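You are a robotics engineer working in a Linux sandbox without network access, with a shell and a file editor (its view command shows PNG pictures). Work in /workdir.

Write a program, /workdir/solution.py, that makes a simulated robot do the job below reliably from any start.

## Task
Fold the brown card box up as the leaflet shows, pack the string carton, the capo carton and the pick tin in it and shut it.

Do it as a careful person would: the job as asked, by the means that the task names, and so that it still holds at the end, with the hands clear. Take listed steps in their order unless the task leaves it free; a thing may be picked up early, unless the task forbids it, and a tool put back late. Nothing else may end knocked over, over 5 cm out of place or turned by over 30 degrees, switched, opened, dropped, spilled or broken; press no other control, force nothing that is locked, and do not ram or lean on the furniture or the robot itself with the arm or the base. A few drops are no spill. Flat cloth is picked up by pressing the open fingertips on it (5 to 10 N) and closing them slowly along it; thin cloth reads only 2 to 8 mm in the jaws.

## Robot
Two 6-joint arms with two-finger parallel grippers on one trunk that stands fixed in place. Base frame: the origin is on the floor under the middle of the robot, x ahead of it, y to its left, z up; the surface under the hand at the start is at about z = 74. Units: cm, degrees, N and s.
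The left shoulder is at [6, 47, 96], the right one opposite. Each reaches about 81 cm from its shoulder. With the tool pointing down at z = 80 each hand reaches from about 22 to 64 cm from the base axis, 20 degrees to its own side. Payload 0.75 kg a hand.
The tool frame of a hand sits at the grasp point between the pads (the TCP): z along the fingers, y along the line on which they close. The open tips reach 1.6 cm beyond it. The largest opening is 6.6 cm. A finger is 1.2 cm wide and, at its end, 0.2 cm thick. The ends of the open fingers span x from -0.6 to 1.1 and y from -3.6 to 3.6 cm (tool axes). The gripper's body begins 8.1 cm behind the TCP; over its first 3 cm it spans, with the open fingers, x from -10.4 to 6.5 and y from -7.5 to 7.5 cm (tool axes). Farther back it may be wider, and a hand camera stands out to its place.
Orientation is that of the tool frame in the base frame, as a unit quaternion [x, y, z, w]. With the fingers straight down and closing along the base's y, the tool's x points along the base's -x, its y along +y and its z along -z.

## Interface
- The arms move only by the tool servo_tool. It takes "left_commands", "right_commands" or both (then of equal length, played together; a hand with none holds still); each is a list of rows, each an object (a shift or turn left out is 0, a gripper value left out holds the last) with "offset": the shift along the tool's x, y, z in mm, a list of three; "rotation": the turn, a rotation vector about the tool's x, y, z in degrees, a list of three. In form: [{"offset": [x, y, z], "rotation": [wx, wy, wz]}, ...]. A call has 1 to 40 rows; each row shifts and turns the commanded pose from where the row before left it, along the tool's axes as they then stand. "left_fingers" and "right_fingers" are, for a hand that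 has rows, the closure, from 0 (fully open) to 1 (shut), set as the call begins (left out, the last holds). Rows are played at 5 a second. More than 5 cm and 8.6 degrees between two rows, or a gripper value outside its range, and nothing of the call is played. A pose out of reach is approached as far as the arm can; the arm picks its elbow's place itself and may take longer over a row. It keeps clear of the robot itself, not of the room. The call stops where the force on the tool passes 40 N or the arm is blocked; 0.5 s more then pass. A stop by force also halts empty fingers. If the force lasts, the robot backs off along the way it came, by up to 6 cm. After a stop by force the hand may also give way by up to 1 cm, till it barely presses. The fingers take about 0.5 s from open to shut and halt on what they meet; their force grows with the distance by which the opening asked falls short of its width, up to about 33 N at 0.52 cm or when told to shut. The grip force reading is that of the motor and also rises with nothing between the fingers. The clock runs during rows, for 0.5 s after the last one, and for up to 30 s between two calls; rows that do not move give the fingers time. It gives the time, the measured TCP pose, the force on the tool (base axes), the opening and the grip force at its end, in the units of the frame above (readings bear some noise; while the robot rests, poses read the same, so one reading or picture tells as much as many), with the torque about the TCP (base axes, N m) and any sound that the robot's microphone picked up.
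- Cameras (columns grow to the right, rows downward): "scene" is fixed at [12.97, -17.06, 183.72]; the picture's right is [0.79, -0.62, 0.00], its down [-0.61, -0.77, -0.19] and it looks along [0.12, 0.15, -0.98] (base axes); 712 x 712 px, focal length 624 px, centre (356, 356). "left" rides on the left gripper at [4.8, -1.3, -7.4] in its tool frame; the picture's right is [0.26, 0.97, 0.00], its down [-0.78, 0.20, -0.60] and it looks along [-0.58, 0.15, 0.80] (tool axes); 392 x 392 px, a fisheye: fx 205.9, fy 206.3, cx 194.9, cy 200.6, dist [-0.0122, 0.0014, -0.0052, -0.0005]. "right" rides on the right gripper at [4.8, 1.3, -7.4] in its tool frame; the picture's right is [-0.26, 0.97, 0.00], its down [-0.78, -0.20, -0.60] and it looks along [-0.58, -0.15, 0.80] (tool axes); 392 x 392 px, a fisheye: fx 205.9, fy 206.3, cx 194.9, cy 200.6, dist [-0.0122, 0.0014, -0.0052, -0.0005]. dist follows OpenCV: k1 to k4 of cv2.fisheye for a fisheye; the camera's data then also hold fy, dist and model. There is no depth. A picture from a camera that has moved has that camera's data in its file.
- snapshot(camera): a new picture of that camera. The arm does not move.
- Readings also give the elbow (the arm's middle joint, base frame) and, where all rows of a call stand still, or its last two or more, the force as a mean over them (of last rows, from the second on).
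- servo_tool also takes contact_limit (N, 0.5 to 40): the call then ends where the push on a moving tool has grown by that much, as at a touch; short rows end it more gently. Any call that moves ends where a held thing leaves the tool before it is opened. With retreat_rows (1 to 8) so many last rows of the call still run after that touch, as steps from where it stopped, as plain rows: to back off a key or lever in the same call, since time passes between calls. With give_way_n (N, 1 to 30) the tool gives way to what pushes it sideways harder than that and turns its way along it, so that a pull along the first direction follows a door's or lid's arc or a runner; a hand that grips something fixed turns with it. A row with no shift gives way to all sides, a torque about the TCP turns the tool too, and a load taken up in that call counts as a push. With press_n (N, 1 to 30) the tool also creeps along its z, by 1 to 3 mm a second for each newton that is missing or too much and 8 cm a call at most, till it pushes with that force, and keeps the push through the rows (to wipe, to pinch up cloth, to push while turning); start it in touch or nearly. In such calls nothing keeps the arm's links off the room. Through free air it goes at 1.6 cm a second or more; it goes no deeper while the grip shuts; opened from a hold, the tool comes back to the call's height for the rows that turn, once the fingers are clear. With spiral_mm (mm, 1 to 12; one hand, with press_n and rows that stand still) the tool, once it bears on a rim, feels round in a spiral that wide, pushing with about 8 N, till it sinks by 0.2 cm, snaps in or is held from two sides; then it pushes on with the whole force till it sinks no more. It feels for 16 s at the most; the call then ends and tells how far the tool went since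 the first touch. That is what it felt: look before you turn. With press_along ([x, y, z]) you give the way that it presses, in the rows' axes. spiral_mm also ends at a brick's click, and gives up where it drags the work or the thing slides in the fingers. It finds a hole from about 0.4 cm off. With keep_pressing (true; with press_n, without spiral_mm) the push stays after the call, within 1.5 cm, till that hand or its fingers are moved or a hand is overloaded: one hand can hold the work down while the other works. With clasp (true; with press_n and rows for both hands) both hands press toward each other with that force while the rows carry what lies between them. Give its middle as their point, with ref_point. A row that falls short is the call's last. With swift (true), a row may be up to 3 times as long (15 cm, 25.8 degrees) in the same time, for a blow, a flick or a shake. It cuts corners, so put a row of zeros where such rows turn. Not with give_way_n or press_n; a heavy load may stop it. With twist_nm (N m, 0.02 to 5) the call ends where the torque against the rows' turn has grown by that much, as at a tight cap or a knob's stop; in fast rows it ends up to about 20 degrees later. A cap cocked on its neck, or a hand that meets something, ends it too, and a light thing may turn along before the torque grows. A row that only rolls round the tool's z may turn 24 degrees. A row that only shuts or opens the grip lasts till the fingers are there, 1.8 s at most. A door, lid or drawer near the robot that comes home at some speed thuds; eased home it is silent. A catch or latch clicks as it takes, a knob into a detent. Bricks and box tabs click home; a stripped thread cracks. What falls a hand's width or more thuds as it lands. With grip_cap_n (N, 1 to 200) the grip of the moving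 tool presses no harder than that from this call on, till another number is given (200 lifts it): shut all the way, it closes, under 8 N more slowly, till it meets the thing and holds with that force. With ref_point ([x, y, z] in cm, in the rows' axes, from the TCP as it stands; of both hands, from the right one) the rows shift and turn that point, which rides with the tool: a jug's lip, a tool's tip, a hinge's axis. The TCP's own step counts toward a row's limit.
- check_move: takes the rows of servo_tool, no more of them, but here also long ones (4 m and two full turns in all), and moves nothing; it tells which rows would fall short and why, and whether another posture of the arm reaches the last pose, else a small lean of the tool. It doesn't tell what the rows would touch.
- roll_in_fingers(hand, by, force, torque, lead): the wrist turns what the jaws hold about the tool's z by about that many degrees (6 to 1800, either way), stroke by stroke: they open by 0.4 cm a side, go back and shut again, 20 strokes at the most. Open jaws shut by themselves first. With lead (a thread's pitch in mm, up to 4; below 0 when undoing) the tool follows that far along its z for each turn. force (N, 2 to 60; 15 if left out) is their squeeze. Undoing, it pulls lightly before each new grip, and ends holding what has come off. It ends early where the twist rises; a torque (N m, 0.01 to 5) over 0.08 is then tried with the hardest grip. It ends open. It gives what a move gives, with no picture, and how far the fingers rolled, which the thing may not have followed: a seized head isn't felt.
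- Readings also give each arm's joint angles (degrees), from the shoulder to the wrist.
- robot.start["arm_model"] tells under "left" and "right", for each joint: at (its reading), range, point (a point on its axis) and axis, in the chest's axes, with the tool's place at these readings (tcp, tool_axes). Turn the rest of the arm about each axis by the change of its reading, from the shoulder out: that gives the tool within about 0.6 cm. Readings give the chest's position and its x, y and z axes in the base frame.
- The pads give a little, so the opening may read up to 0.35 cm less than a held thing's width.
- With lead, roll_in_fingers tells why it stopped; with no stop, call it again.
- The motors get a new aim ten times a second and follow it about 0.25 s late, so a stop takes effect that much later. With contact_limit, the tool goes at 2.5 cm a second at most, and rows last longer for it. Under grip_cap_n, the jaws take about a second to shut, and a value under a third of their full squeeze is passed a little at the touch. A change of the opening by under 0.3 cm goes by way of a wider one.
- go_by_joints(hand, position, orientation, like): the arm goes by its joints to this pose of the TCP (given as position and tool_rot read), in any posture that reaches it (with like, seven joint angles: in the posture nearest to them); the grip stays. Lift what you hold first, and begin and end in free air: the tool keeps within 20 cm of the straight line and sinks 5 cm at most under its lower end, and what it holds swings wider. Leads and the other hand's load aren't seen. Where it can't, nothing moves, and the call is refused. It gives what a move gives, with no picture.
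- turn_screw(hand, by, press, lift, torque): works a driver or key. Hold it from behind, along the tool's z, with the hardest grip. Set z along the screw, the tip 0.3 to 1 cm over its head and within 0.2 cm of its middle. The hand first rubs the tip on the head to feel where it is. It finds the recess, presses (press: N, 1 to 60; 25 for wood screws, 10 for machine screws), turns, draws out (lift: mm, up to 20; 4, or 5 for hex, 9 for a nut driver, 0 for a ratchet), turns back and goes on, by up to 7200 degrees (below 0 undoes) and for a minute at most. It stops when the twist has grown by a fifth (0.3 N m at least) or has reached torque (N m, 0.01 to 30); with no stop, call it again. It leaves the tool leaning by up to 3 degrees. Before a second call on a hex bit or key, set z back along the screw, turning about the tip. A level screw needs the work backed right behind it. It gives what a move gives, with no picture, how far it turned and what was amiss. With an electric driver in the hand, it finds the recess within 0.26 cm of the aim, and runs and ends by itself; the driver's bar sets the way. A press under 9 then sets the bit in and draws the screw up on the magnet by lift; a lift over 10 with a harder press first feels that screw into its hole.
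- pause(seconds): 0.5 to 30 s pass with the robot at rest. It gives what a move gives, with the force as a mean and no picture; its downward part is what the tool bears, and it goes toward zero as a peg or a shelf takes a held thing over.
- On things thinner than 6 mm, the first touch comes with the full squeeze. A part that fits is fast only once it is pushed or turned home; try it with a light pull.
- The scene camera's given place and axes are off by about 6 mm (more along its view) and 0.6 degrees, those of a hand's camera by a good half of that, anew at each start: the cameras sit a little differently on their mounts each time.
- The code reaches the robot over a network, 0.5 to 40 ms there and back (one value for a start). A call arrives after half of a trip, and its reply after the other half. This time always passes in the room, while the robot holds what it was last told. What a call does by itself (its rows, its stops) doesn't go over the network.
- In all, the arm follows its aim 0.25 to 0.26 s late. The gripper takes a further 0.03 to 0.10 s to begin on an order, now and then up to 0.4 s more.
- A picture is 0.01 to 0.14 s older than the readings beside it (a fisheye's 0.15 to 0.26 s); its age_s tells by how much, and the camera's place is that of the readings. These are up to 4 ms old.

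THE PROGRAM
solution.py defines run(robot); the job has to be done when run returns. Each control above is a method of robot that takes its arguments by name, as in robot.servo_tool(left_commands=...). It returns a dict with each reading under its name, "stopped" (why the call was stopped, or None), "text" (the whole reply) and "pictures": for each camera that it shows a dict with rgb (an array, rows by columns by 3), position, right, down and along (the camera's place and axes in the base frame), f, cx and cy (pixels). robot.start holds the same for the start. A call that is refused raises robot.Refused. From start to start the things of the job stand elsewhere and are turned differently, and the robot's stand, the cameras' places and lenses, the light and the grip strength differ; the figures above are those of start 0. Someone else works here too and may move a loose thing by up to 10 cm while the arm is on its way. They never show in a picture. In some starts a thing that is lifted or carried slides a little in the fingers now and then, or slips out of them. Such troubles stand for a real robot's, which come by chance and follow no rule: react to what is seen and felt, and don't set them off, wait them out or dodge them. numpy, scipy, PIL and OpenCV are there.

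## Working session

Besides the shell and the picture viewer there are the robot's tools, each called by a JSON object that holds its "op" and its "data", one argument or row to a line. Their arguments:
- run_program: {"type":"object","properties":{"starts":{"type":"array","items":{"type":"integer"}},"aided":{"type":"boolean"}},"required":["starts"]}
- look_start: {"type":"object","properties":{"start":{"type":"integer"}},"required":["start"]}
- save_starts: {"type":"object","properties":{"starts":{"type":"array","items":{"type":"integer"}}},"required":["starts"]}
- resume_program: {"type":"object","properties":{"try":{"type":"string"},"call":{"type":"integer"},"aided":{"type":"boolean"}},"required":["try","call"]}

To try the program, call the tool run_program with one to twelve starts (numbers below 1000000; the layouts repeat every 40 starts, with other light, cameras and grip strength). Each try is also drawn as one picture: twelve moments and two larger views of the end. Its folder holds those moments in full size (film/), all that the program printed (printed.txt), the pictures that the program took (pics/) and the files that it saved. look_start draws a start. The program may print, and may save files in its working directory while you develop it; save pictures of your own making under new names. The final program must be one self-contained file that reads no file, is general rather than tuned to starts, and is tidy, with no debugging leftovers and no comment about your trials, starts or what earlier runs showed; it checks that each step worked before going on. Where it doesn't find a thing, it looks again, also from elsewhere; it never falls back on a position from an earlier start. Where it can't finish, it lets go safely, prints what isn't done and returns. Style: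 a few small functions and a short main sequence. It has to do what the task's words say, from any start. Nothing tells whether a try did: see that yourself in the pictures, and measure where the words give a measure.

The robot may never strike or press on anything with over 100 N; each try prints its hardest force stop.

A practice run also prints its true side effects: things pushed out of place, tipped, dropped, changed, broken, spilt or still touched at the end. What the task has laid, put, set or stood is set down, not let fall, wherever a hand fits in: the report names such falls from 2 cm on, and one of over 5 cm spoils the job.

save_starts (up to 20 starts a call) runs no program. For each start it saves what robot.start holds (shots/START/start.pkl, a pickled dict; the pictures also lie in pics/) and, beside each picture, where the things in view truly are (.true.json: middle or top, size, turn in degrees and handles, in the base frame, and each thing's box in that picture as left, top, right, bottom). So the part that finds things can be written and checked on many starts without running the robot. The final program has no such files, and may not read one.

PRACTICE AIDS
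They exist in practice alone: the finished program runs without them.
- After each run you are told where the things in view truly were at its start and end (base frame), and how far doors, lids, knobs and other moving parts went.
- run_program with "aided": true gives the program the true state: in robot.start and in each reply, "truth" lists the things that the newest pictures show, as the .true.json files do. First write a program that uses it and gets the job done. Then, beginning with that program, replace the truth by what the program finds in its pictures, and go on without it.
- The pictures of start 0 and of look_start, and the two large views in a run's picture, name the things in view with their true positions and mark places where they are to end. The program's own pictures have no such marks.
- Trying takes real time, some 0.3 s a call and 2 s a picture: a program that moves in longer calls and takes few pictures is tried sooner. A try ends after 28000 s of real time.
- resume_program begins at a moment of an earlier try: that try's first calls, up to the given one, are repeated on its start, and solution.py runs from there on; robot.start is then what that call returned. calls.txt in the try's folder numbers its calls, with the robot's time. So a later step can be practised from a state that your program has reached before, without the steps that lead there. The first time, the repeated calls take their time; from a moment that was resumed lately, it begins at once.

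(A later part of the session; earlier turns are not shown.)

```bash
cd /workdir; sed -n 1,200p src/b_see.py; python3 ov.py 090_start82 631 632 661 662 672 673
```

```text
# ---------------------------------------------------------------- seeing

class Picture:
    def __init__(self, cam, pose):
        self.cam, self.pose, self.tinted = cam, pose, {}
        self.rgb = cv2.GaussianBlur(cam["rgb"].astype(np.float32), (0, 0), 0.7)
        self.fisheye = cam.get("model") == "fisheye"

    @property
    def eye(self):
        return self.pose[:3, 3]

    def pixels(self, points):
        cam, (x, y, z) = self.cam, np.moveaxis(apply(np.linalg.inv(self.pose), points), -1, 0)
        if self.fisheye:
            r = np.hypot(x, y) + 1e-9
            t = np.minimum(np.arctan2(r, z), 1.4)
            scale = t * np.polyval([*cam["dist"][::-1], 1], t * t) / r
        else:
            scale = 1 / np.maximum(z, 1)
        return np.stack([cam["cx"] + cam["f"] * scale * x, cam["cy"] + cam.get("fy", cam["f"]) * scale * y], -1)

    def shows(self, points):
        uv, size = self.pixels(points), np.array(self.rgb.shape[1::-1])
        inside = ((uv > 3) & (uv < size - 4)).all(-1)
        return inside & (np.linalg.norm(uv / size - 0.5, axis=-1) < 0.53) if self.fisheye else inside

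    def sample(self, tint, points):
        if tint not in self.tinted:
            self.tinted[tint] = np.float32(tint(*np.moveaxis(self.rgb, -1, 0)))
        return cv2.remap(self.tinted[tint], np.float32(self.pixels(points)), None, cv2.INTER_LINEAR)


def grid(x, y, z):
    return np.stack(np.meshgrid(x, y, [z], indexing="ij"), -1)[:, :, 0]


class Thing:
    """Hinged slabs on the table. parts: name -> (parent, point on the hinge, hinge axis, convex outline)."""
    blur = 1.0

    def __init__(self, parts, thickness, tint):
        self.parts, self.half, self.tint = parts, thickness / 2, tint
        self.pose, self.angles = frame(origin=(38, 0, TABLE + self.half)), dict.fromkeys(parts, 0.0)
        self.bounds, rim = [], []
        for i, (*_, outline) in enumerate(parts.values()):
            corners = np.pad(np.array(outline, float), ((0, 0), (0, 1)))
            sides = np.roll(corners, -1, 0) - corners
            normals = unit(np.cross(sides, UP))
            normals *= np.sign(dot(normals, corners - corners.mean(0)))[:, None]
            self.bounds.append((normals, dot(normals, corners)))
            for corner, side, normal in zip(corners, sides, normals):
                n = int(np.linalg.norm(side) / 0.5)
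                rim += [(i, corner + side * (k + 0.5) / n, normal) for k in range(n)]
        self.part, self.rim, self.normals = map(np.array, zip(*rim))

    def frames(self, **angles):
        """Each part's frame, with the hinges at their known angles or at those given."""
        F, angles = {None: self.pose}, {**self.angles, **angles}
        for name, (parent, point, axis, _) in self.parts.items():
            R, pivot = turn(angles[name] * np.array([*axis, 0])), np.array([*point, 0])
            F[name] = F[parent] @ frame(R, pivot - R @ pivot)
        return {name: F[name] for name in self.parts}

    def placed(self, part, local):
        T = np.array(list(self.frames().values()))[part]
        return dot(T[:, :3, :3], local[:, None]) + T[:, :3, 3]

    def silhouette(self, eye):
        """The rim points that stand against the table as seen from the eye: part, own place, place, outward way."""
        F = np.array(list(self.frames().values()))
        R, middle = F[self.part, :3, :3], self.placed(self.part, self.rim)
        normal, up, view = dot(R, self.normals[:, None]), R[:, :, 2], eye - middle
        face = -self.half * np.sign(dot(view, normal) * dot(view, up))[:, None]
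        points = middle + face * up
        out = unit(np.cross(eye - points, np.cross(up, normal)))
        out *= np.sign(dot(out, 0.5 * normal + face * up))[:, None]
        clear = np.ones(len(points), bool)
        for G, (normals, limits) in zip(np.linalg.inv(F), self.bounds):
            for beside in (0.05, 0.55):
                start, ray = apply(G, eye), (points + beside * out - eye) @ G[:3, :3].T
                hit = start - ray * (start[2] / ray[:, 2:])
                clear &= (hit @ normals.T > limits).any(1) | (start[2] * ray[:, 2] > 0)
        return self.part[clear], (self.rim + face * UP)[clear], points[clear], out[clear]


def steps_down(picture, thing, reach):
    """Looks across the silhouette for the strongest step down of the thing's tint, within so many pixels."""
    part, local, points, out = thing.silhouette(picture.eye)
    pixel = out * np.linalg.norm(points - picture.eye, axis=1, keepdims=True) / picture.cam["f"]
    offsets = np.arange(-reach, reach + 0.1, 0.25)
    profile = picture.sample(thing.tint, points[:, None] + pixel[:, None] * offsets[:, None])
    drop = profile[:, :-8] - profile[:, 8:]
    edge = points + pixel * offsets[4:-4][drop.argmax(1), None]
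    planes = unit(np.cross(np.cross(points - picture.eye, out), edge - picture.eye)) @ picture.pose[:3, :3]
    shown = picture.shows(points) & picture.shows(edge)
    return drop.max(1)[shown], (part[shown], local[shown], planes[shown])


def find_edges(picture, thing, reach):
    drop, edges = steps_down(picture, thing, reach if picture.fisheye else max(3, reach / 2))
    return [e[drop > 15] for e in edges]


def misfit(picture, thing, edges):
    """How many pixels each rim point lies off the plane through the camera and the edge that was found for it."""
    part, local, planes = edges
    return picture.cam["f"] * dot(planes, unit(apply(np.linalg.inv(picture.pose), thing.placed(part, local))))


def fit(thing, pictures, change, spread, reaches=(16, 8, 4, 3), most=np.inf):
    """Finds the change, of about the given spread, that lays the silhouette on the edges. Gives those that agree."""
    def errors(v):
        change(v)
        return np.concatenate([misfit(picture, thing, e) for picture, e in zip(pictures, edges)] + [v / spread])
    v = np.zeros(len(spread))
    for reach in reaches:
        edges = [find_edges(picture, thing, reach) for picture in pictures]
        v = least_squares(errors, v, bounds=(-most, most), loss="cauchy", f_scale=reach / 6, xtol=1e-3, ftol=1e-4).x
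        change(v)
    return [[e[np.abs(misfit(picture, thing, found)) < thing.blur] for e in found] for picture, found in zip(pictures, edges)]


def fit_thing(thing, pictures, hinges=()):
    """Refines the thing's place and these hinges' angles; gives the number of edges that agree."""
    pose, angles = thing.pose, thing.angles

    def change(v):
        thing.pose = slid(pose, v)
        thing.angles = {**angles, **{name: angles[name] + a for name, a in zip(hinges, v[3:])}}
    return sum(len(part) for part, *_ in fit(thing, pictures, change, np.array([0.5, 0.5, 1.5] + [2.0] * len(hinges))))


def fit_camera(thing, picture, most=np.inf):
    pose = picture.pose

    def change(v):
        picture.pose = pose @ nudge(v)
    return fit(thing, [picture], change, np.repeat([10, 1], 3), (20, 12, 6, 4, 3), most)[0]


def search(thing, picture, radius, yaws, cell=0.5):
    """Moves the thing to where its silhouette best matches the picture, within a radius and among these turns."""
    start, size, n = thing.pose, int((np.abs(thing.rim).max() + 4) / cell), int(radius / cell)
    span = cell * np.arange(-size - n, size + n + 1)
    table = grid(start[0, 3] + span, start[1, 3] + span, TABLE)
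    slope = np.stack(np.gradient(cv2.GaussianBlur(picture.sample(thing.tint, table), (0, 0), 1.2), cell), -1)
    slope *= (cv2.erode(np.uint8(picture.shows(table)), np.ones((7, 7))) / (np.linalg.norm(slope, axis=-1) + 8))[..., None]
    found = []
    for yaw in yaws:
        thing.pose = slid(start, (0, 0, yaw))
        *_, points, out = thing.silhouette(picture.eye)
        cast = picture.eye + (points - picture.eye) * (TABLE - picture.eye[2]) / (points[:, 2:] - picture.eye[2])
        at = np.round((cast - start[:3, 3])[:, :2] / cell).astype(int)
        kept = np.abs(at).max(1) <= size
        template = np.zeros((2 * size + 1, 2 * size + 1, 2), np.float32)
        np.add.at(template, tuple(at[kept].T + size), -unit(out[kept, :2]))
        score = cv2.matchTemplate(np.float32(slope), template, cv2.TM_CCORR)
        found.append((score.max(), *cell * (np.array(np.unravel_index(score.argmax(), score.shape)) - n), yaw))
    thing.pose = slid(start, max(found)[1:])


def support(thing, pictures):
    return sum(np.sum(np.tanh(steps_down(picture, thing, 3)[0] / 30) - 0.3) for picture in pictures)


# ---------------------------------------------------------------- the things

def mirrored(points):
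    return list(points) + [(-x, y) for x, y in points[::-1]]


def blank_panels():
    """The flat blank: x across it, toward the robot once it is placed, and y toward the lid."""
    panels = {"base": (None, (0, 0), (1, 0), mirrored([(9.65, -8.65), (9.65, 8.65)])),
              "front": ("base", (-5, -8.65), (-1, 0), mirrored([(9.78, -13.97), (9.78, -8.65)])),
              "top": ("front", (0, -13.97), (-1, 0), mirrored([(9.38, -14.62), (9.38, -13.97)])),
              "inner": ("top", (-5, -14.62), (-1, 0), mirrored([(9.1, -19.87), (9.38, -14.62)])),
              "back": ("base", (0, 8.65), (1, 0), mirrored([(9.78, 8.65), (9.78, 13.96)])),
              "lid": ("back", (0, 13.96), (1, 0), mirrored([(9.2, 13.96), (9.2, 30.26)])),
              "flap": ("lid", (0, 30.26), (1, 0), mirrored([(8.8, 30.26), (7.6, 34.75)]))}
    side = [(9.65, -8.31), (15, -8.31), (15, 8.31), (9.65, 8.31)]
    ear = [(10.02, 8.31), (14.82, 8.31), (14.82, 12.35), (13.85, 14.3), (10.02, 14.3)]
    wing = [(9.2, 14.6), (10.8, 15.3), (12.05, 16.55), (13.05, 18.1), (13.78, 19.7), (13.78, 27.8), (9.2, 29.65)]
    for s, where in ((1, "near"), (-1, "far")):
        panels[f"{where} side"] = ("base", (9.65 * s, -5.5), (0, -s), [(x * s, y) for x, y in side])
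        panels[f"{where} wing"] = ("lid", (9.2 * s, 25.5), (0, -s), [(x * s, y) for x, y in wing])
        for e, end in ((-1, "front"), (1, "back")):
            panels[f"{where} {end} ear"] = (f"{where} side", (9.65 * s, 8.31 * e), (e, 0), [(x * s, y * e) for x, y in ear])
    return panels


def brown(r, g, b):
    return 1.25 * r - b


def vivid(r, g, b):
    """High where a colour is bright or strong, but not the card's."""
```

View /workdir/v/a.png

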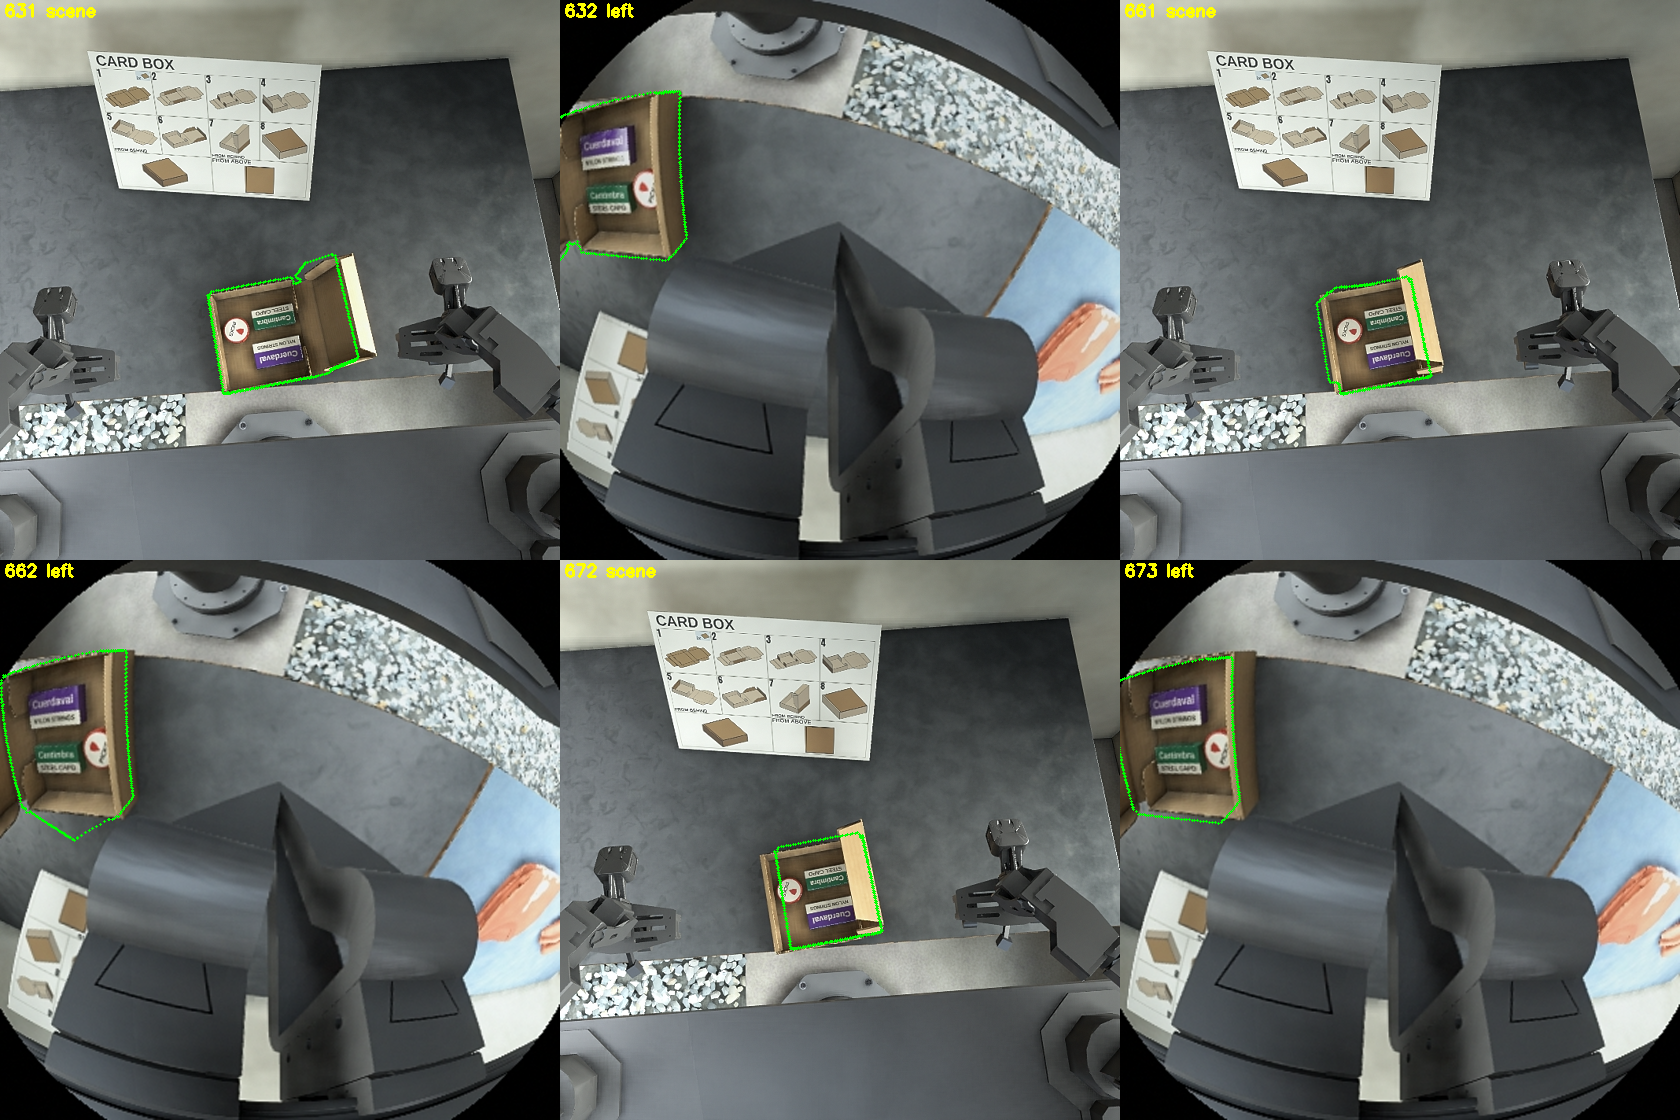

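```bash
cd /workdir; ./L 090_start82 10 | cut -c1-200 | head -60; sed -n 200,290p src/b_see.py; sed -n 217,282p src/c_job.py; sed -n 432,458p src/c_job.py
```

```text
--- 10 pack string carton
461 withdraw:651 R[10.66 22.97 23.78][11.47 29.47 23.77] e[-0.06 -0.1 -0.09] F[-3 -1 -1] w6.55/0  
463 LOOK shift_box:830 n=316 moved[ 0.42 -3.14 -0.03] err[ 0.4  -3.39  0.46] cpu1.6 
464 slide_box:814 L[2.97 -4.47 0.97] e[-0.02 0.03 -0.17] F[0 0 2] w0.00/16 R[2.79 25.97 1.17] e[-0.21 -0.03 0.03] F[-2 -1 2] w0.10/0  
466 LOOK slide_box:815 n=310 moved[-0.41  3.15 -0.02] err[-0.01 -0.24  0.44] cpu1.1 
  SNAG 466 Snag('the box has moved') ['pack:1065', 'shift_box:834', 'slide_box:815']
467 release:297 L[3.04 -1.38 0.66] e[0.06 -0.09 -0.31] F[1 -3 2] w0.00/16  
468 release:298 L[3.04 -1.38 0.64] e[0.06 -0.09 -0.33] F[1 -4 3] w0.00/17  
469 back_off:1511 L[2.96 -1.29 4.55] e[-0.08 0.08 -0.09] F[0 0 -4] w0.00/16  
470 back_off:1511 L[2.99 -1.31 8.57] e[0.02 -0.02 0.03] F[0 1 -5] w0.00/16  
471 back_off:1511 L[3.04 -1.42 12.71] e[0.05 -0.09 0.14] F[1 -1 -4] w0.00/16  
472 release:297 R[2.93 29.17 0.99] e[0.01 -0.03 -0.02] F[0 -1 3] w0.10/0  
473 release:298 R[2.94 29.19 0.98] e[0.02 -0.01 -0.03] F[0 0 3] w0.10/0  
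474 back_off:1511 R[2.85 29.12 4.97] e[-0.1 -0.07 -0.01] F[2 0 -4] w0.10/0  
475 back_off:1511 R[2.75 29.06 9.01] e[-0.08 -0.07 0.04] F[1 0 -4] w0.10/0  
476 back_off:1514 L[4.1 -27.16 23.98] e[-0.  0.02 0.12] F[-4 5 1] w0.00/17  
478 back_off:1514 R[10.86 26.3 24.] e[-0.23 -0.05 0.14] F[1 1 -4] w0.10/0  
481 LOOK shift_box:830 n=312 moved[ 0.27 -2.16  0.05] err[ 0.27 -2.39  0.49] cpu1.5 
482 slide_box:814 L[3.1 -4.49 0.95] e[0.11 0.01 -0.19] F[-1 2 3] w0.00/16 R[2.89 25.96 1.26] e[-0.11 -0.04 0.12] F[-1 -1 2] w0.10/0  
484 LOOK slide_box:815 n=316 moved[-0.28  2.17 -0.04] err[-0.01 -0.22  0.45] cpu0.8 
  SNAG 484 Snag('the box has moved') ['pack:1065', 'shift_box:834', 'slide_box:815']
485 release:297 L[3.14 -2.28 0.74] e[0.03 0.02 -0.21] F[0 1 3] w0.00/17  
486 release:298 L[3.15 -2.29 0.71] e[0.04 0.  -0.24] F[-1 0 3] w0.00/16  
487 back_off:1511 L[3.16 -2.27 4.57] e[0.  0.02 -0.14] F[0 0 -4] w0.00/16  
488 back_off:1511 L[3.17 -2.26 8.35] e[0.01 0.01 -0.22] F[0 1 -4] w0.00/16  
489 back_off:1511 L[3.17 -2.28 12.29] e[-0.  -0.01 -0.06] F[0 0 -4] w0.00/17  
490 release:297 R[2.98 28.22 1.07] e[0.02 0.02 -0.03] F[0 0 2] w0.10/0  
491 release:298 R[2.98 28.22 1.06] e[0.02 0.02 -0.04] F[1 -1 2] w0.10/0  
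492 back_off:1511 R[2.88 28.32 5.19] e[-0.11 0.09 0.13] F[0 0 -4] w0.10/0  
493 back_off:1511 R[2.7 28.24 9.36] e[-0.17 -0.08 0.17] F[0 1 -4] w0.10/0  
494 back_off:1514 L[3.97 -27.17 24.01] e[-0.12 0.  0.15] F[-3 5 1] w0.00/16  
496 back_off:1514 R[11.03 26.38 23.99] e[-0.06 0.02 0.13] F[1 1 -4] w0.10/0  
499 LOOK shift_box:830 n=340 moved[ 0.09 -0.71 -0.01] err[ 0.08 -0.93  0.44] cpu0.8 
498 locate string carton scene True [ 67.37 -39.36  74.88] 162 err [ 0.67 -0.46] -1
500 tug:934 R[-24.49 39.42  6.01][-23.62 45.94  6.13] e[0.3 -0.06 -0.54] F[7 -1 2] w6.58/0  
501 locate string carton right True [ 66.64 -39.05  74.88] 162 err [-0.06 -0.15] -1
502 tug:938 R[-23.78 42.14  5.49] e[-0.09 -0.19 -0.12] F[-8 0 -4] w0.37/0  
503 tug:939 R[-23.69 42.18  2.77] e[-0.01 -0.16 -0.03] F[-3 0 3] w0.01/17  
504 press:331 R[-23.64 42.1  1.69] e[0.04 -0.24 0.08] F[9 1 10] w0.01/17  
505 press:334 R[-23.72 42.1  1.68] e[-0.07 -0.  -0.01] F[6 1 10] w0.01/18  
506 drag:807 R[-14.24 40.89  1.74] e[-0.15 0.07 0.06] F[-8 0 1] w0.01/18   stri[ 57.3 -38.9  74.8]y163
507 rise:339 R[-13.84 40.92  3.39] e[0.37 0.03 -0.34] F[1 1 -5] w0.01/17  
508 pick:980 R[-12.85 44.01  8.43][-15.65 38.06  8.44] e[-0.14 0.  0.08] F[12 0 1] w6.58/0  
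509 locate string carton right True [ 57.17 -39.05  74.88] 163 err [-0.03 -0.15] 0
510 pick:983 R[-13.09 44.06  2.84][-15.85 38.09  2.87] e[-0.17 -0.04 -0.] F[-2 0 2] w6.58/0  
511 settle:328 R[-13.03 44.22  2.84][-15.76 38.24  2.82] e[-0.1  0.11 -0.03] F[-11  1 -4] w6.58/0  
512 settle:328 R[-12.95 44.07  2.87][-15.73 38.1  2.89] e[-0.04 -0.03 0.02] F[-11  0 -3] w6.58/0  
513 pick:985 R[-12.77 44.08  0.34][-15.58 38.13  0.34] e[0.11 -0.02 -0.02] F[0 0 2] w6.58/0  
514 pick:987 R[-13.11 43.34  0.24][-15.21 38.92  0.24] e[0.13 0.01 -0.12] F[5 0 4] w4.89/16  
515 pack:1070 R[6.07 2.43 6.99][1.18 2.43 6.96] e[0.11 -0.18 -0.07] F[4 6 0] w4.89/16   stri[34.4 -3.  81.6]y98t1
517 LOOK pack:1071 n=358 moved[-0.07  0.69 -0.  ] err[ 0.01 -0.24  0.44] cpu0.5 
518 put:996 R[5.98 2.58 6.54][1.09 2.59 6.52] e[0.02 -0.02 -0.11] F[4 5 1] w4.89/17   stri[34.4 -2.5 81.1]y98t1
519 put:999 R[6.05 2.65 0.75][1.16 2.67 0.76] e[0.1 0.07 0.12] F[-1 -1 2] w4.89/17   stri[34.4 -2.5 75.4]y98
520 put:1004 R[6.66 2.75 0.56][0.88 2.78 0.53] e[0.26 0.16 -0.09] F[3 3 1] w5.78/0   stri[34.4 -2.5 75.1]y98
521 rise:339 R[6.68 2.77 9.71][0.9 2.83 9.67] e[0.02 0.04 0.14] F[0 1 -4] w5.78/0  
DONE 10 pack string carton call 522 t1036 real778
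    """High where a colour is bright or strong, but not the card's."""
    top, low = np.maximum(np.maximum(r, g), b), np.minimum(np.minimum(r, g), b)
    return 100 * np.log(np.maximum(2 * top - low - 4 * np.maximum(0, np.minimum(r, g) - b), 0) + 30)


def purple(r, g, b):
    return (b > np.minimum(1.3 * g + 10, g + 35)) & (r > np.minimum(1.08 * g, g + 8))


def green(r, g, b):
    return (g > np.minimum(1.25 * r + 8, r + 35)) & (g > 0.95 * b)


def red(r, g, b):
    return (r > np.minimum(1.5 * g + 15, g + 40)) & (np.abs(g - b) < 0.3 * (r - g) + 3)


POSTURES = [(0, 0), (90, 0), (0, 24), (0, 34), (0, 45), (0, 58)]  # roll and tilt: flat, on edge, leaning


class Item(Thing):
    """A thing to pack, gripped across its own y. spot: its x in the box, and its y toward the arm that brings it."""
    blur = 2.0

    def __init__(self, name, colour, outline, spot):
        super().__init__({name: (None, (0, 0), (1, 0), outline)}, 1.75, vivid)
        self.name, self.colour, self.spot, self.handled = name, colour, spot, False
        self.length, self.width = np.ptp(outline, axis=0)
        self.round = self.length - self.width < 0.5

    @property
    def place(self):
        return self.pose[:3, 3]

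    @property
    def flat(self):
        return self.pose[2, 2] > 0.99

    @property
    def on_edge(self):
        return self.pose[2, 2] < 0.01

    @property
    def top(self):
        return self.place + UP * (self.width / 2 if self.on_edge else self.half / self.pose[2, 2])

    def patches(self, picture, cell=0.5):
        """Places on the table that show the thing's colour, the strongest first."""
        table = grid(np.arange(18, 78, cell), np.arange(-68, 68, cell), TABLE + self.half)
        share = picture.sample(self.colour, table) * picture.shows(table)
        blob = cv2.GaussianBlur(share, (0, 0), 1.5 / cell) - cv2.GaussianBlur(share, (0, 0), 4 / cell)
        peaks = (blob == cv2.dilate(blob, np.ones((15, 15)))) & (blob > 0.02)
        return table[peaks][np.argsort(-blob[peaks])]

    def locate(self, picture, *expected):
        """Looks for the thing's shape where its colour shows, and then where it is expected."""
        known = self.pose
        for place in (*self.patches(picture)[:4], *expected):
            self.pose = frame(origin=place)
            search(self, picture, 5.1, [0] if self.round else range(0, 180, 6), cell=0.3)
            if fit_thing(self, [picture]) > 0.6 * len(self.rim) and np.linalg.norm(self.place - place) < self.length / 2 + 1.2:
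                return True
        self.pose = known
        return False

    def study(self, pictures):
        """Tries every posture near the thing's place against several pictures."""
        place, found = self.place, []
        for (roll, tilt), picture in product(POSTURES[:2] if self.round else POSTURES, pictures):
            R = turn([roll, tilt, 0])
            self.pose = frame(R, (*place[:2], TABLE + np.abs(R[2]) @ [self.length / 2, self.width / 2, self.half]))
            for radius in (5.1, 1.5):
                search(self, picture, radius, range(0, 360 if tilt else 180, 8), cell=0.3)
            fit_thing(self, pictures)
            found.append((support(self, pictures) * (1.15 if self.flat else 1), self.pose))
        score, self.pose = max(found, key=lambda match: match[0])
        return score > 0.35 * len(self.rim)


def goods():
    return [Item("string carton", purple, mirrored([(4.78, -2.53), (4.78, 2.53)]), (3.5, 2.3)),
            Item("capo carton", green, mirrored([(4.28, -2.03), (4.28, 2.03)]), (-3.7, 2.7)),
            Item("pick tin", red, [2.63 * np.array(cs(a)) for a in range(0, 360, 15)], (-2.4, 4.8))]
LOOKOUTS = [(30, 27, 98), (32, 46, 96), (44, 34, 96), (36, 12, 98)]


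def nearer(job, item):
    return min(job.arms, key=lambda arm: span(arm, item.place))


def upstanding(box):
    rim = box.placed(box.part, box.rim)
    return rim[rim[:, 2] > TABLE + 1]


def room(points, obstacles):
    return np.linalg.norm((np.array(points)[:, None] - obstacles)[..., :2], axis=-1).min(1, initial=99)


TRAY, OPEN_LID = (-8, 8), (8, 30.5)


def lies_on(box, stretch, point):
    x, y, _ = apply(np.linalg.inv(box.pose), point)
    return abs(x) < 9.5 and stretch[0] < y < stretch[1]


def sight(job, item):
    """Looks for a thing from one place after another. Of one that has fallen by a wall its colour may be all that shows."""
    for view in LOOKOUTS:
        if not all(near(arm.aim, arm.own(*view), 1, 3) for arm in job.arms):
            job.travel({arm: arm.own(*view) for arm in job.arms}, jaws=dict.fromkeys(job.arms, 2 * JAW))
        pictures = (job.picture(arm) for arm in (None, *job.arms))
        for picture in pictures:
            if item.locate(picture):
                return
            for place in item.patches(picture)[:1]:
                if item.handled and room([place], upstanding(job.box)) < 9:
                    item.pose = frame(origin=place)
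                    return
    raise Snag(f"the {item.name} isn't seen")


def study(job, item):
    """Makes out how a thing lies, from afar and from close above."""
    job.withdraw(jaws=dict.fromkeys(job.arms, 2 * JAW))
    arm = nearer(job, item)
    pictures = [job.picture(), job.picture(arm)]
    lean = np.clip(1.6 * (40 - span(arm, item.place)), -28, 28) * unit((item.place - shoulder(arm.side))[:2])
    job.travel({arm: hand(frame(), item.place + 11 * UP, (-1, 0), lean)}, wait=0.2)
    expect(item.study([*pictures, job.picture(arm)]), f"the {item.name} can't be made out")


def find(job, item):
    """Finds a thing, and lays it flat if a mishap has left it leaning or on edge; gives the arm that is nearer to it."""
    for _ in range(3):
        sight(job, item)
        if item.handled:
            study(job, item)
        if item.flat:
            return nearer(job, item)
        if item.on_edge or not handy(job.box, nearer(job, item), item):
            tug(job, item)
        else:
            set_aside(job, nearer(job, item), item, 9.5)
        item.handled = True
    raise Snag(f"the {item.name} doesn't lie flat")


            set_aside(job, arm, item, 3.5)


def berth(job, arm, item):
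    """The hand's pose at the thing's place in the box, or at the place opposite if another has slipped there."""
    end, others = 1 if arm is job.rear else -1, [other.place for other in job.goods if other is not item]
    poses = [job.at(side * item.spot[0], 0.3 + end * item.spot[1], CARD / 2 + GRIP_HEIGHT, 0, (0, end)) for side in (1, -1)]
    return max(poses, key=lambda T: min(5, *room([apply(T, TIP)], others)))


def pack(job, item):
    """Lays a thing in the box. One that has slipped into it is taken up again, if the hand can get at it."""
    shift_box(job, "turned")
    box, arm = job.box, find(job, item)
    if not handy(box, arm, item) and lies_on(box, TRAY, item.place):
        return
    with carrying(job, arm, item):
        job.travel({arm: shifted(berth(job, arm, item), 6.4 * UP)}, height=7, wait=0.2)
        look(job, arm)
        T = berth(job, arm, item)
        put(job, arm, item, T, 7)
    item.pose = frame(rz(heading(T[:, 0])), apply(T, TIP))
    expect(any(lies_on(box, TRAY, place) for place in item.patches(job.picture(arm))), f"the {item.name} isn't in the box")


# ---------------------------------------------------------------- folding
```

```bash
cd /workdir; for r in 13 136 21 25; do echo == $r; ./L 090_start$r 15 | grep "LOOK shut\|press_lid\|SNAG\|END" | cut -c1-170; done
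```

```text
== 13
545 LOOK shut_lid:1488 n=522 moved[-0.    0.01  0.01] err[ 0.17  0.04 -0.29] back 41.8/43.3 lid 26.3/24.3 flap 64.4/63.2 cpu2.3 
  SNAG 564 Snag('dev: before the press') ['shut_lid:1493', 'press_lid:1673']
576 LOOK shut_lid:1488 n=564 moved[-0.24  0.96 -0.04] err[ 0.21  0.01 -0.08] back 88.6/89.2 lid 87.0/86.0 flap 86.0/92.9 cpu2.8 
577 press_lid:1471 L[-0.06 -6.01 10.92] e[-0.06 0.  -0.08] F[4 -4 2] w0.01/3  
578 press_lid:1473 L[-0.03 -5.96 6.79] e[-0.03 0.04 -0.21] F[-1 -1 2] w0.01/3  
579 press_lid:1473 L[-0.03 -6.01 5.84] e[-0.03 -0.01 -0.15] F[-2 0 5] w0.01/3  flap=90 lid=90
580 press_lid:1473 L[0.  -6.12 5.1] e[0.  -0.11 -0.34] F[0 -1 4] w0.01/3  flap=88 lid=92
581 press_lid:1473 L[0.06 -6.12 4.88] e[0.06 -0.12 -0.57] F[1 0 6] w0.01/2  
582 press_lid:1476 R[10.02 28.75 26.76][10.71 35.32 26.74] e[-0.15 -0.13 0.09] F[0 -1 -4] w6.60/0  
583 press_lid:1477 R[9.96 28.74 26.92][10.65 35.3 26.88] e[-0.21 -0.15 0.24] F[-1 0 -4] w6.60/0  
587 LOOK shut_lid:1496 n=472 moved[-0.    0.01  0.05] err[ 0.21  0.01 -0.03] back 87.1/87.7 lid 90.5/93.3 flap 86.0/86.5 cpu2.4 
END nfe=90 front=90 ns=90 top=80 inner=99 nbe=90 ffe=90 back=88 fs=90 flap=86 lid=93 nw=91 fw=96 fbe=90
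== 136
545 LOOK shut_lid:1488 n=522 moved[-0.    0.01  0.01] err[ 0.17  0.04 -0.29] back 41.8/43.3 lid 26.3/24.3 flap 64.4/63.2 cpu2.3 
  SNAG 564 Snag('dev: before the press') ['shut_lid:1493', 'press_lid:1673']
576 LOOK shut_lid:1488 n=564 moved[-0.24  0.96 -0.04] err[ 0.21  0.01 -0.08] back 88.6/89.2 lid 87.0/86.0 flap 86.0/92.9 cpu2.8 
577 press_lid:1471 L[-0.06 -6.01 10.92] e[-0.06 0.  -0.08] F[4 -4 2] w0.01/3  
578 press_lid:1473 L[-0.03 -5.96 6.79] e[-0.03 0.04 -0.21] F[-1 -1 2] w0.01/3  
579 press_lid:1473 L[-0.03 -6.01 5.84] e[-0.03 -0.01 -0.15] F[-2 0 5] w0.01/3  flap=90 lid=90
580 press_lid:1473 L[0.  -6.12 5.1] e[0.  -0.11 -0.34] F[0 -1 4] w0.01/3  flap=88 lid=92
581 press_lid:1473 L[0.06 -6.12 4.88] e[0.06 -0.12 -0.57] F[1 0 6] w0.01/2  
582 press_lid:1476 R[10.02 28.75 26.76][10.71 35.32 26.74] e[-0.15 -0.13 0.09] F[0 -1 -4] w6.60/0  
583 press_lid:1477 R[9.96 28.74 26.92][10.65 35.3 26.88] e[-0.21 -0.15 0.24] F[-1 0 -4] w6.60/0  
587 LOOK shut_lid:1496 n=472 moved[-0.    0.01  0.05] err[ 0.21  0.01 -0.03] back 87.1/87.7 lid 90.5/93.3 flap 86.0/86.5 cpu2.4 
END nfe=90 front=90 ns=90 top=80 inner=99 nbe=90 ffe=90 back=88 fs=90 flap=86 lid=93 nw=91 fw=96 fbe=90
== 21
651 LOOK shut_lid:1488 n=363 moved[ 0.   -0.   -0.01] err[ 0.44 -0.14  0.19] back 42.0/43.4 lid 25.8/24.2 flap 55.7/64.2 cpu2.0 
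  SNAG 672 Snag('dev: before the press') ['shut_lid:1493', 'press_lid:1673']
684 LOOK shut_lid:1488 n=518 moved[ 0.23  0.22 -0.17] err[ 0.39 -0.23 -0.28] back 88.6/88.2 lid 92.0/91.3 flap 86.0/88.6 cpu2.6 
685 press_lid:1471 L[0.04 -6.12 10.9] e[0.03 -0.11 -0.1] F[6 -5 2] w0.00/11  
686 press_lid:1473 L[-0.  -5.9  6.85] e[0.  0.1 -0.15] F[-1 1 2] w0.00/10  
687 press_lid:1473 L[0.15 -6.08 5.57] e[0.14 -0.06 -0.42] F[2 -3 3] w0.00/10  flap=88
688 press_lid:1473 L[0.17 -6.1  5.04] e[0.17 -0.08 -0.4] F[0 0 4] w0.00/11  lid=94 flap=86
689 press_lid:1473 L[0.15 -6.07 4.9] e[0.14 -0.06 -0.54] F[2 -1 8] w0.00/11  
690 press_lid:1476 R[10.42 27.17 26.78][10.96 33.72 26.79] e[-0.15 -0.13 0.12] F[0 0 -5] w6.58/0  
691 press_lid:1477 R[10.38 27.24 26.94][10.91 33.8 26.93] e[-0.19 -0.05 0.28] F[0 0 -2] w6.58/0  
695 LOOK shut_lid:1496 n=416 moved[-0.05  0.04  0.17] err[ 0.44 -0.19 -0.11] back 88.5/87.8 lid 92.0/94.0 flap 86.0/85.8 cpu2.4 
END lid=94 flap=86 fw=96 top=79 front=90 inner=100 nw=90 back=88 nfe=90 ffe=90 fbe=90 ns=90 nbe=90 fs=90
== 25
662 LOOK shut_lid:1488 n=439 moved[ 0.    0.01 -0.02] err[ 0.34 -0.58 -0.49] back 43.3/44.1 lid 27.6/26.7 flap 72.8/66.7 cpu2.4 
680 press_lid:1471 R[0.2 -5.79 10.95] e[0.19 0.22 -0.05] F[4 -6 0] w0.00/3   box(37.3,-1.9,355,0)
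681 press_lid:1473 R[0.36 -5.88 6.83] e[0.35 0.12 -0.17] F[0 1 4] w0.00/3  lid=84 flap=94
682 press_lid:1473 R[0.34 -5.97 5.69] e[0.33 0.04 -0.3] F[-2 1 4] w0.00/3  lid=89 flap=91 box(37.3,-2.1,356,0) stri[33.6 -3.9 75.1]y85 capo[40.5 -4.8 75.1]y86 pick[39.9  
683 press_lid:1473 R[0.35 -5.97 5.1] e[0.34 0.04 -0.35] F[-1 1 4] w0.00/3  lid=91 flap=89
684 press_lid:1473 R[0.41 -6.04 4.87] e[0.39 -0.03 -0.57] F[1 -1 8] w0.00/3   box(37.2,-2.2,356,0)
685 press_lid:1476 L[0.59 11.35 5.3][0.7 7.21 9.06] e[0.62 -0.81 0.05] F[-6 -4 -5] w5.59/0  
686 press_lid:1477 L[0.75 11.45 5.33][0.85 7.31 9.08] e[0.78 -0.71 0.08] F[-4 -4 -5] w5.59/0  
  SNAG 687 Snag('dev: after the press') ['shut_lid:1493', 'press_lid:1674']
698 LOOK shut_lid:1488 n=525 moved[ 0.08 -0.59  0.75] err[ 0.35 -0.52 -0.96] back 86.9/87.7 lid 93.1/92.7 flap 86.0/87.1 cpu3.0 
699 press_lid:1471 R[-0.12 -5.9 11.23] e[-0.12 0.1  0.24] F[4 -3 2] w0.00/3  
700 press_lid:1473 R[0.06 -5.9  6.82] e[0.06 0.1 -0.18] F[0 1 2] w0.00/3  
701 press_lid:1473 R[0.1 -6.15 5.53] e[0.1 -0.13 -0.46] F[0 -1 3] w0.00/3  
702 press_lid:1473 R[0.1 -6.12 4.98] e[0.1 -0.11 -0.46] F[0 0 4] w0.00/3  lid=94 flap=86
703 press_lid:1473 R[0.14 -6.14 4.86] e[0.13 -0.12 -0.58] F[1 -1 6] w0.00/3  
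704 press_lid:1476 L[10.1 35.66 26.76][9.53 29.07 26.77] e[-0.27 -0.19 0.11] F[1 0 -4] w6.62/0  
705 press_lid:1477 L[10.07 35.64 26.91][9.5 29.05 26.92] e[-0.3 -0.21 0.26] F[1 -1 -3] w6.62/0  
709 LOOK shut_lid:1496 n=535 moved[-0.01 -0.   -0.07] err[ 0.34 -0.52 -1.03] back 87.1/87.8 lid 95.1/94.2 flap 86.0/85.6 cpu2.8 
END top=78 inner=102 front=90 back=88 ffe=90 nfe=90 nbe=90 lid=94 fbe=90 ns=90 fs=90 nw=91 flap=86 fw=94
```

```bash
cd /workdir; python3 ov.py 090_start82 462 463 465 466 480 481; ./L 090_start82 9 | tail -5 | cut -c1-200; ./L 090_start82 11 | head -8 | cut -c1-200; ls *.py
```

```text
456 rise:339 R[-0.28 26.39 7.28][-0.29 32.94 7.28] e[-0.05 0.04 -0.04] F[1 -1 -4] w6.55/0  
457 rise:339 L[2.63 15.71 1.61] e[0.21 -0.2 -0.53] F[-1 4 -5] w0.00/16   box(37.6,0.8,187,0)
458 gauge:1206 R[3.12 25.97 11.99][-3.43 25.94 12.03] e[-0.15 -0.04 0.02] F[0 1 -4] w6.55/0 L[3.92 -27.55 24.06] e[-0.24 -0.05 0.2] F[-5 5 1] w0.00/17  
460 LOOK gauge:1207 n=534 moved[-0.19  0.26 -0.14] err[-0.02 -0.25  0.49] flap 65.8/64.1 cpu1.0 
DONE 9 fold_up flap call 460 t934 real711
--- 11 pack capo carton
523 withdraw:651 R[10.79 23.59 23.88][11.55 29.32 23.9] e[0.06 0.11 0.03] F[-6 -4 2] w5.78/0  
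525 LOOK shift_box:830 n=324 moved[ 0.4  -3.18  0.05] err[ 0.41 -3.42  0.49] cpu1.7 
526 slide_box:814 L[2.86 -4.51 1.82] e[-0.14 -0.01 0.68] F[1 -5 10] w0.00/16 R[3.12 26.12 1.35] e[0.13 0.12 0.21] F[-2 0 2] w0.00/15  
528 LOOK slide_box:815 n=292 moved[-0.38  3.1  -0.08] err[ 0.03 -0.33  0.41] cpu1.0 
  SNAG 528 Snag('the box has moved') ['pack:1065', 'shift_box:834', 'slide_box:815']
529 release:297 L[2.88 -1.35 1.82] e[-0.01 0.03 -0.] F[1 -4 6] w0.00/17  
530 release:298 L[2.88 -1.34 1.83] e[-0.  0.04 0.01] F[1 -5 6] w0.00/17  
build.py
ends.py
ov.py
ps.py
sheet.py
solution.py
sub.py
t10.py
t11.py
t12.py
t13.py
t14.py
t15.py
t16.py
t17.py
t18.py
t19.py
t20.py
t21.py
t22.py
t23.py
t24.py
t25.py
t26.py
t27.py
t28.py
t30.py
t31.py
t32.py
t33.py
t34.py
t35.py
vt.py
x1.py
x_drop.py
x_lean.py
x_meas.py
x_rand.py
x_restart.py
x_tmp.py
x_tuck.py
```

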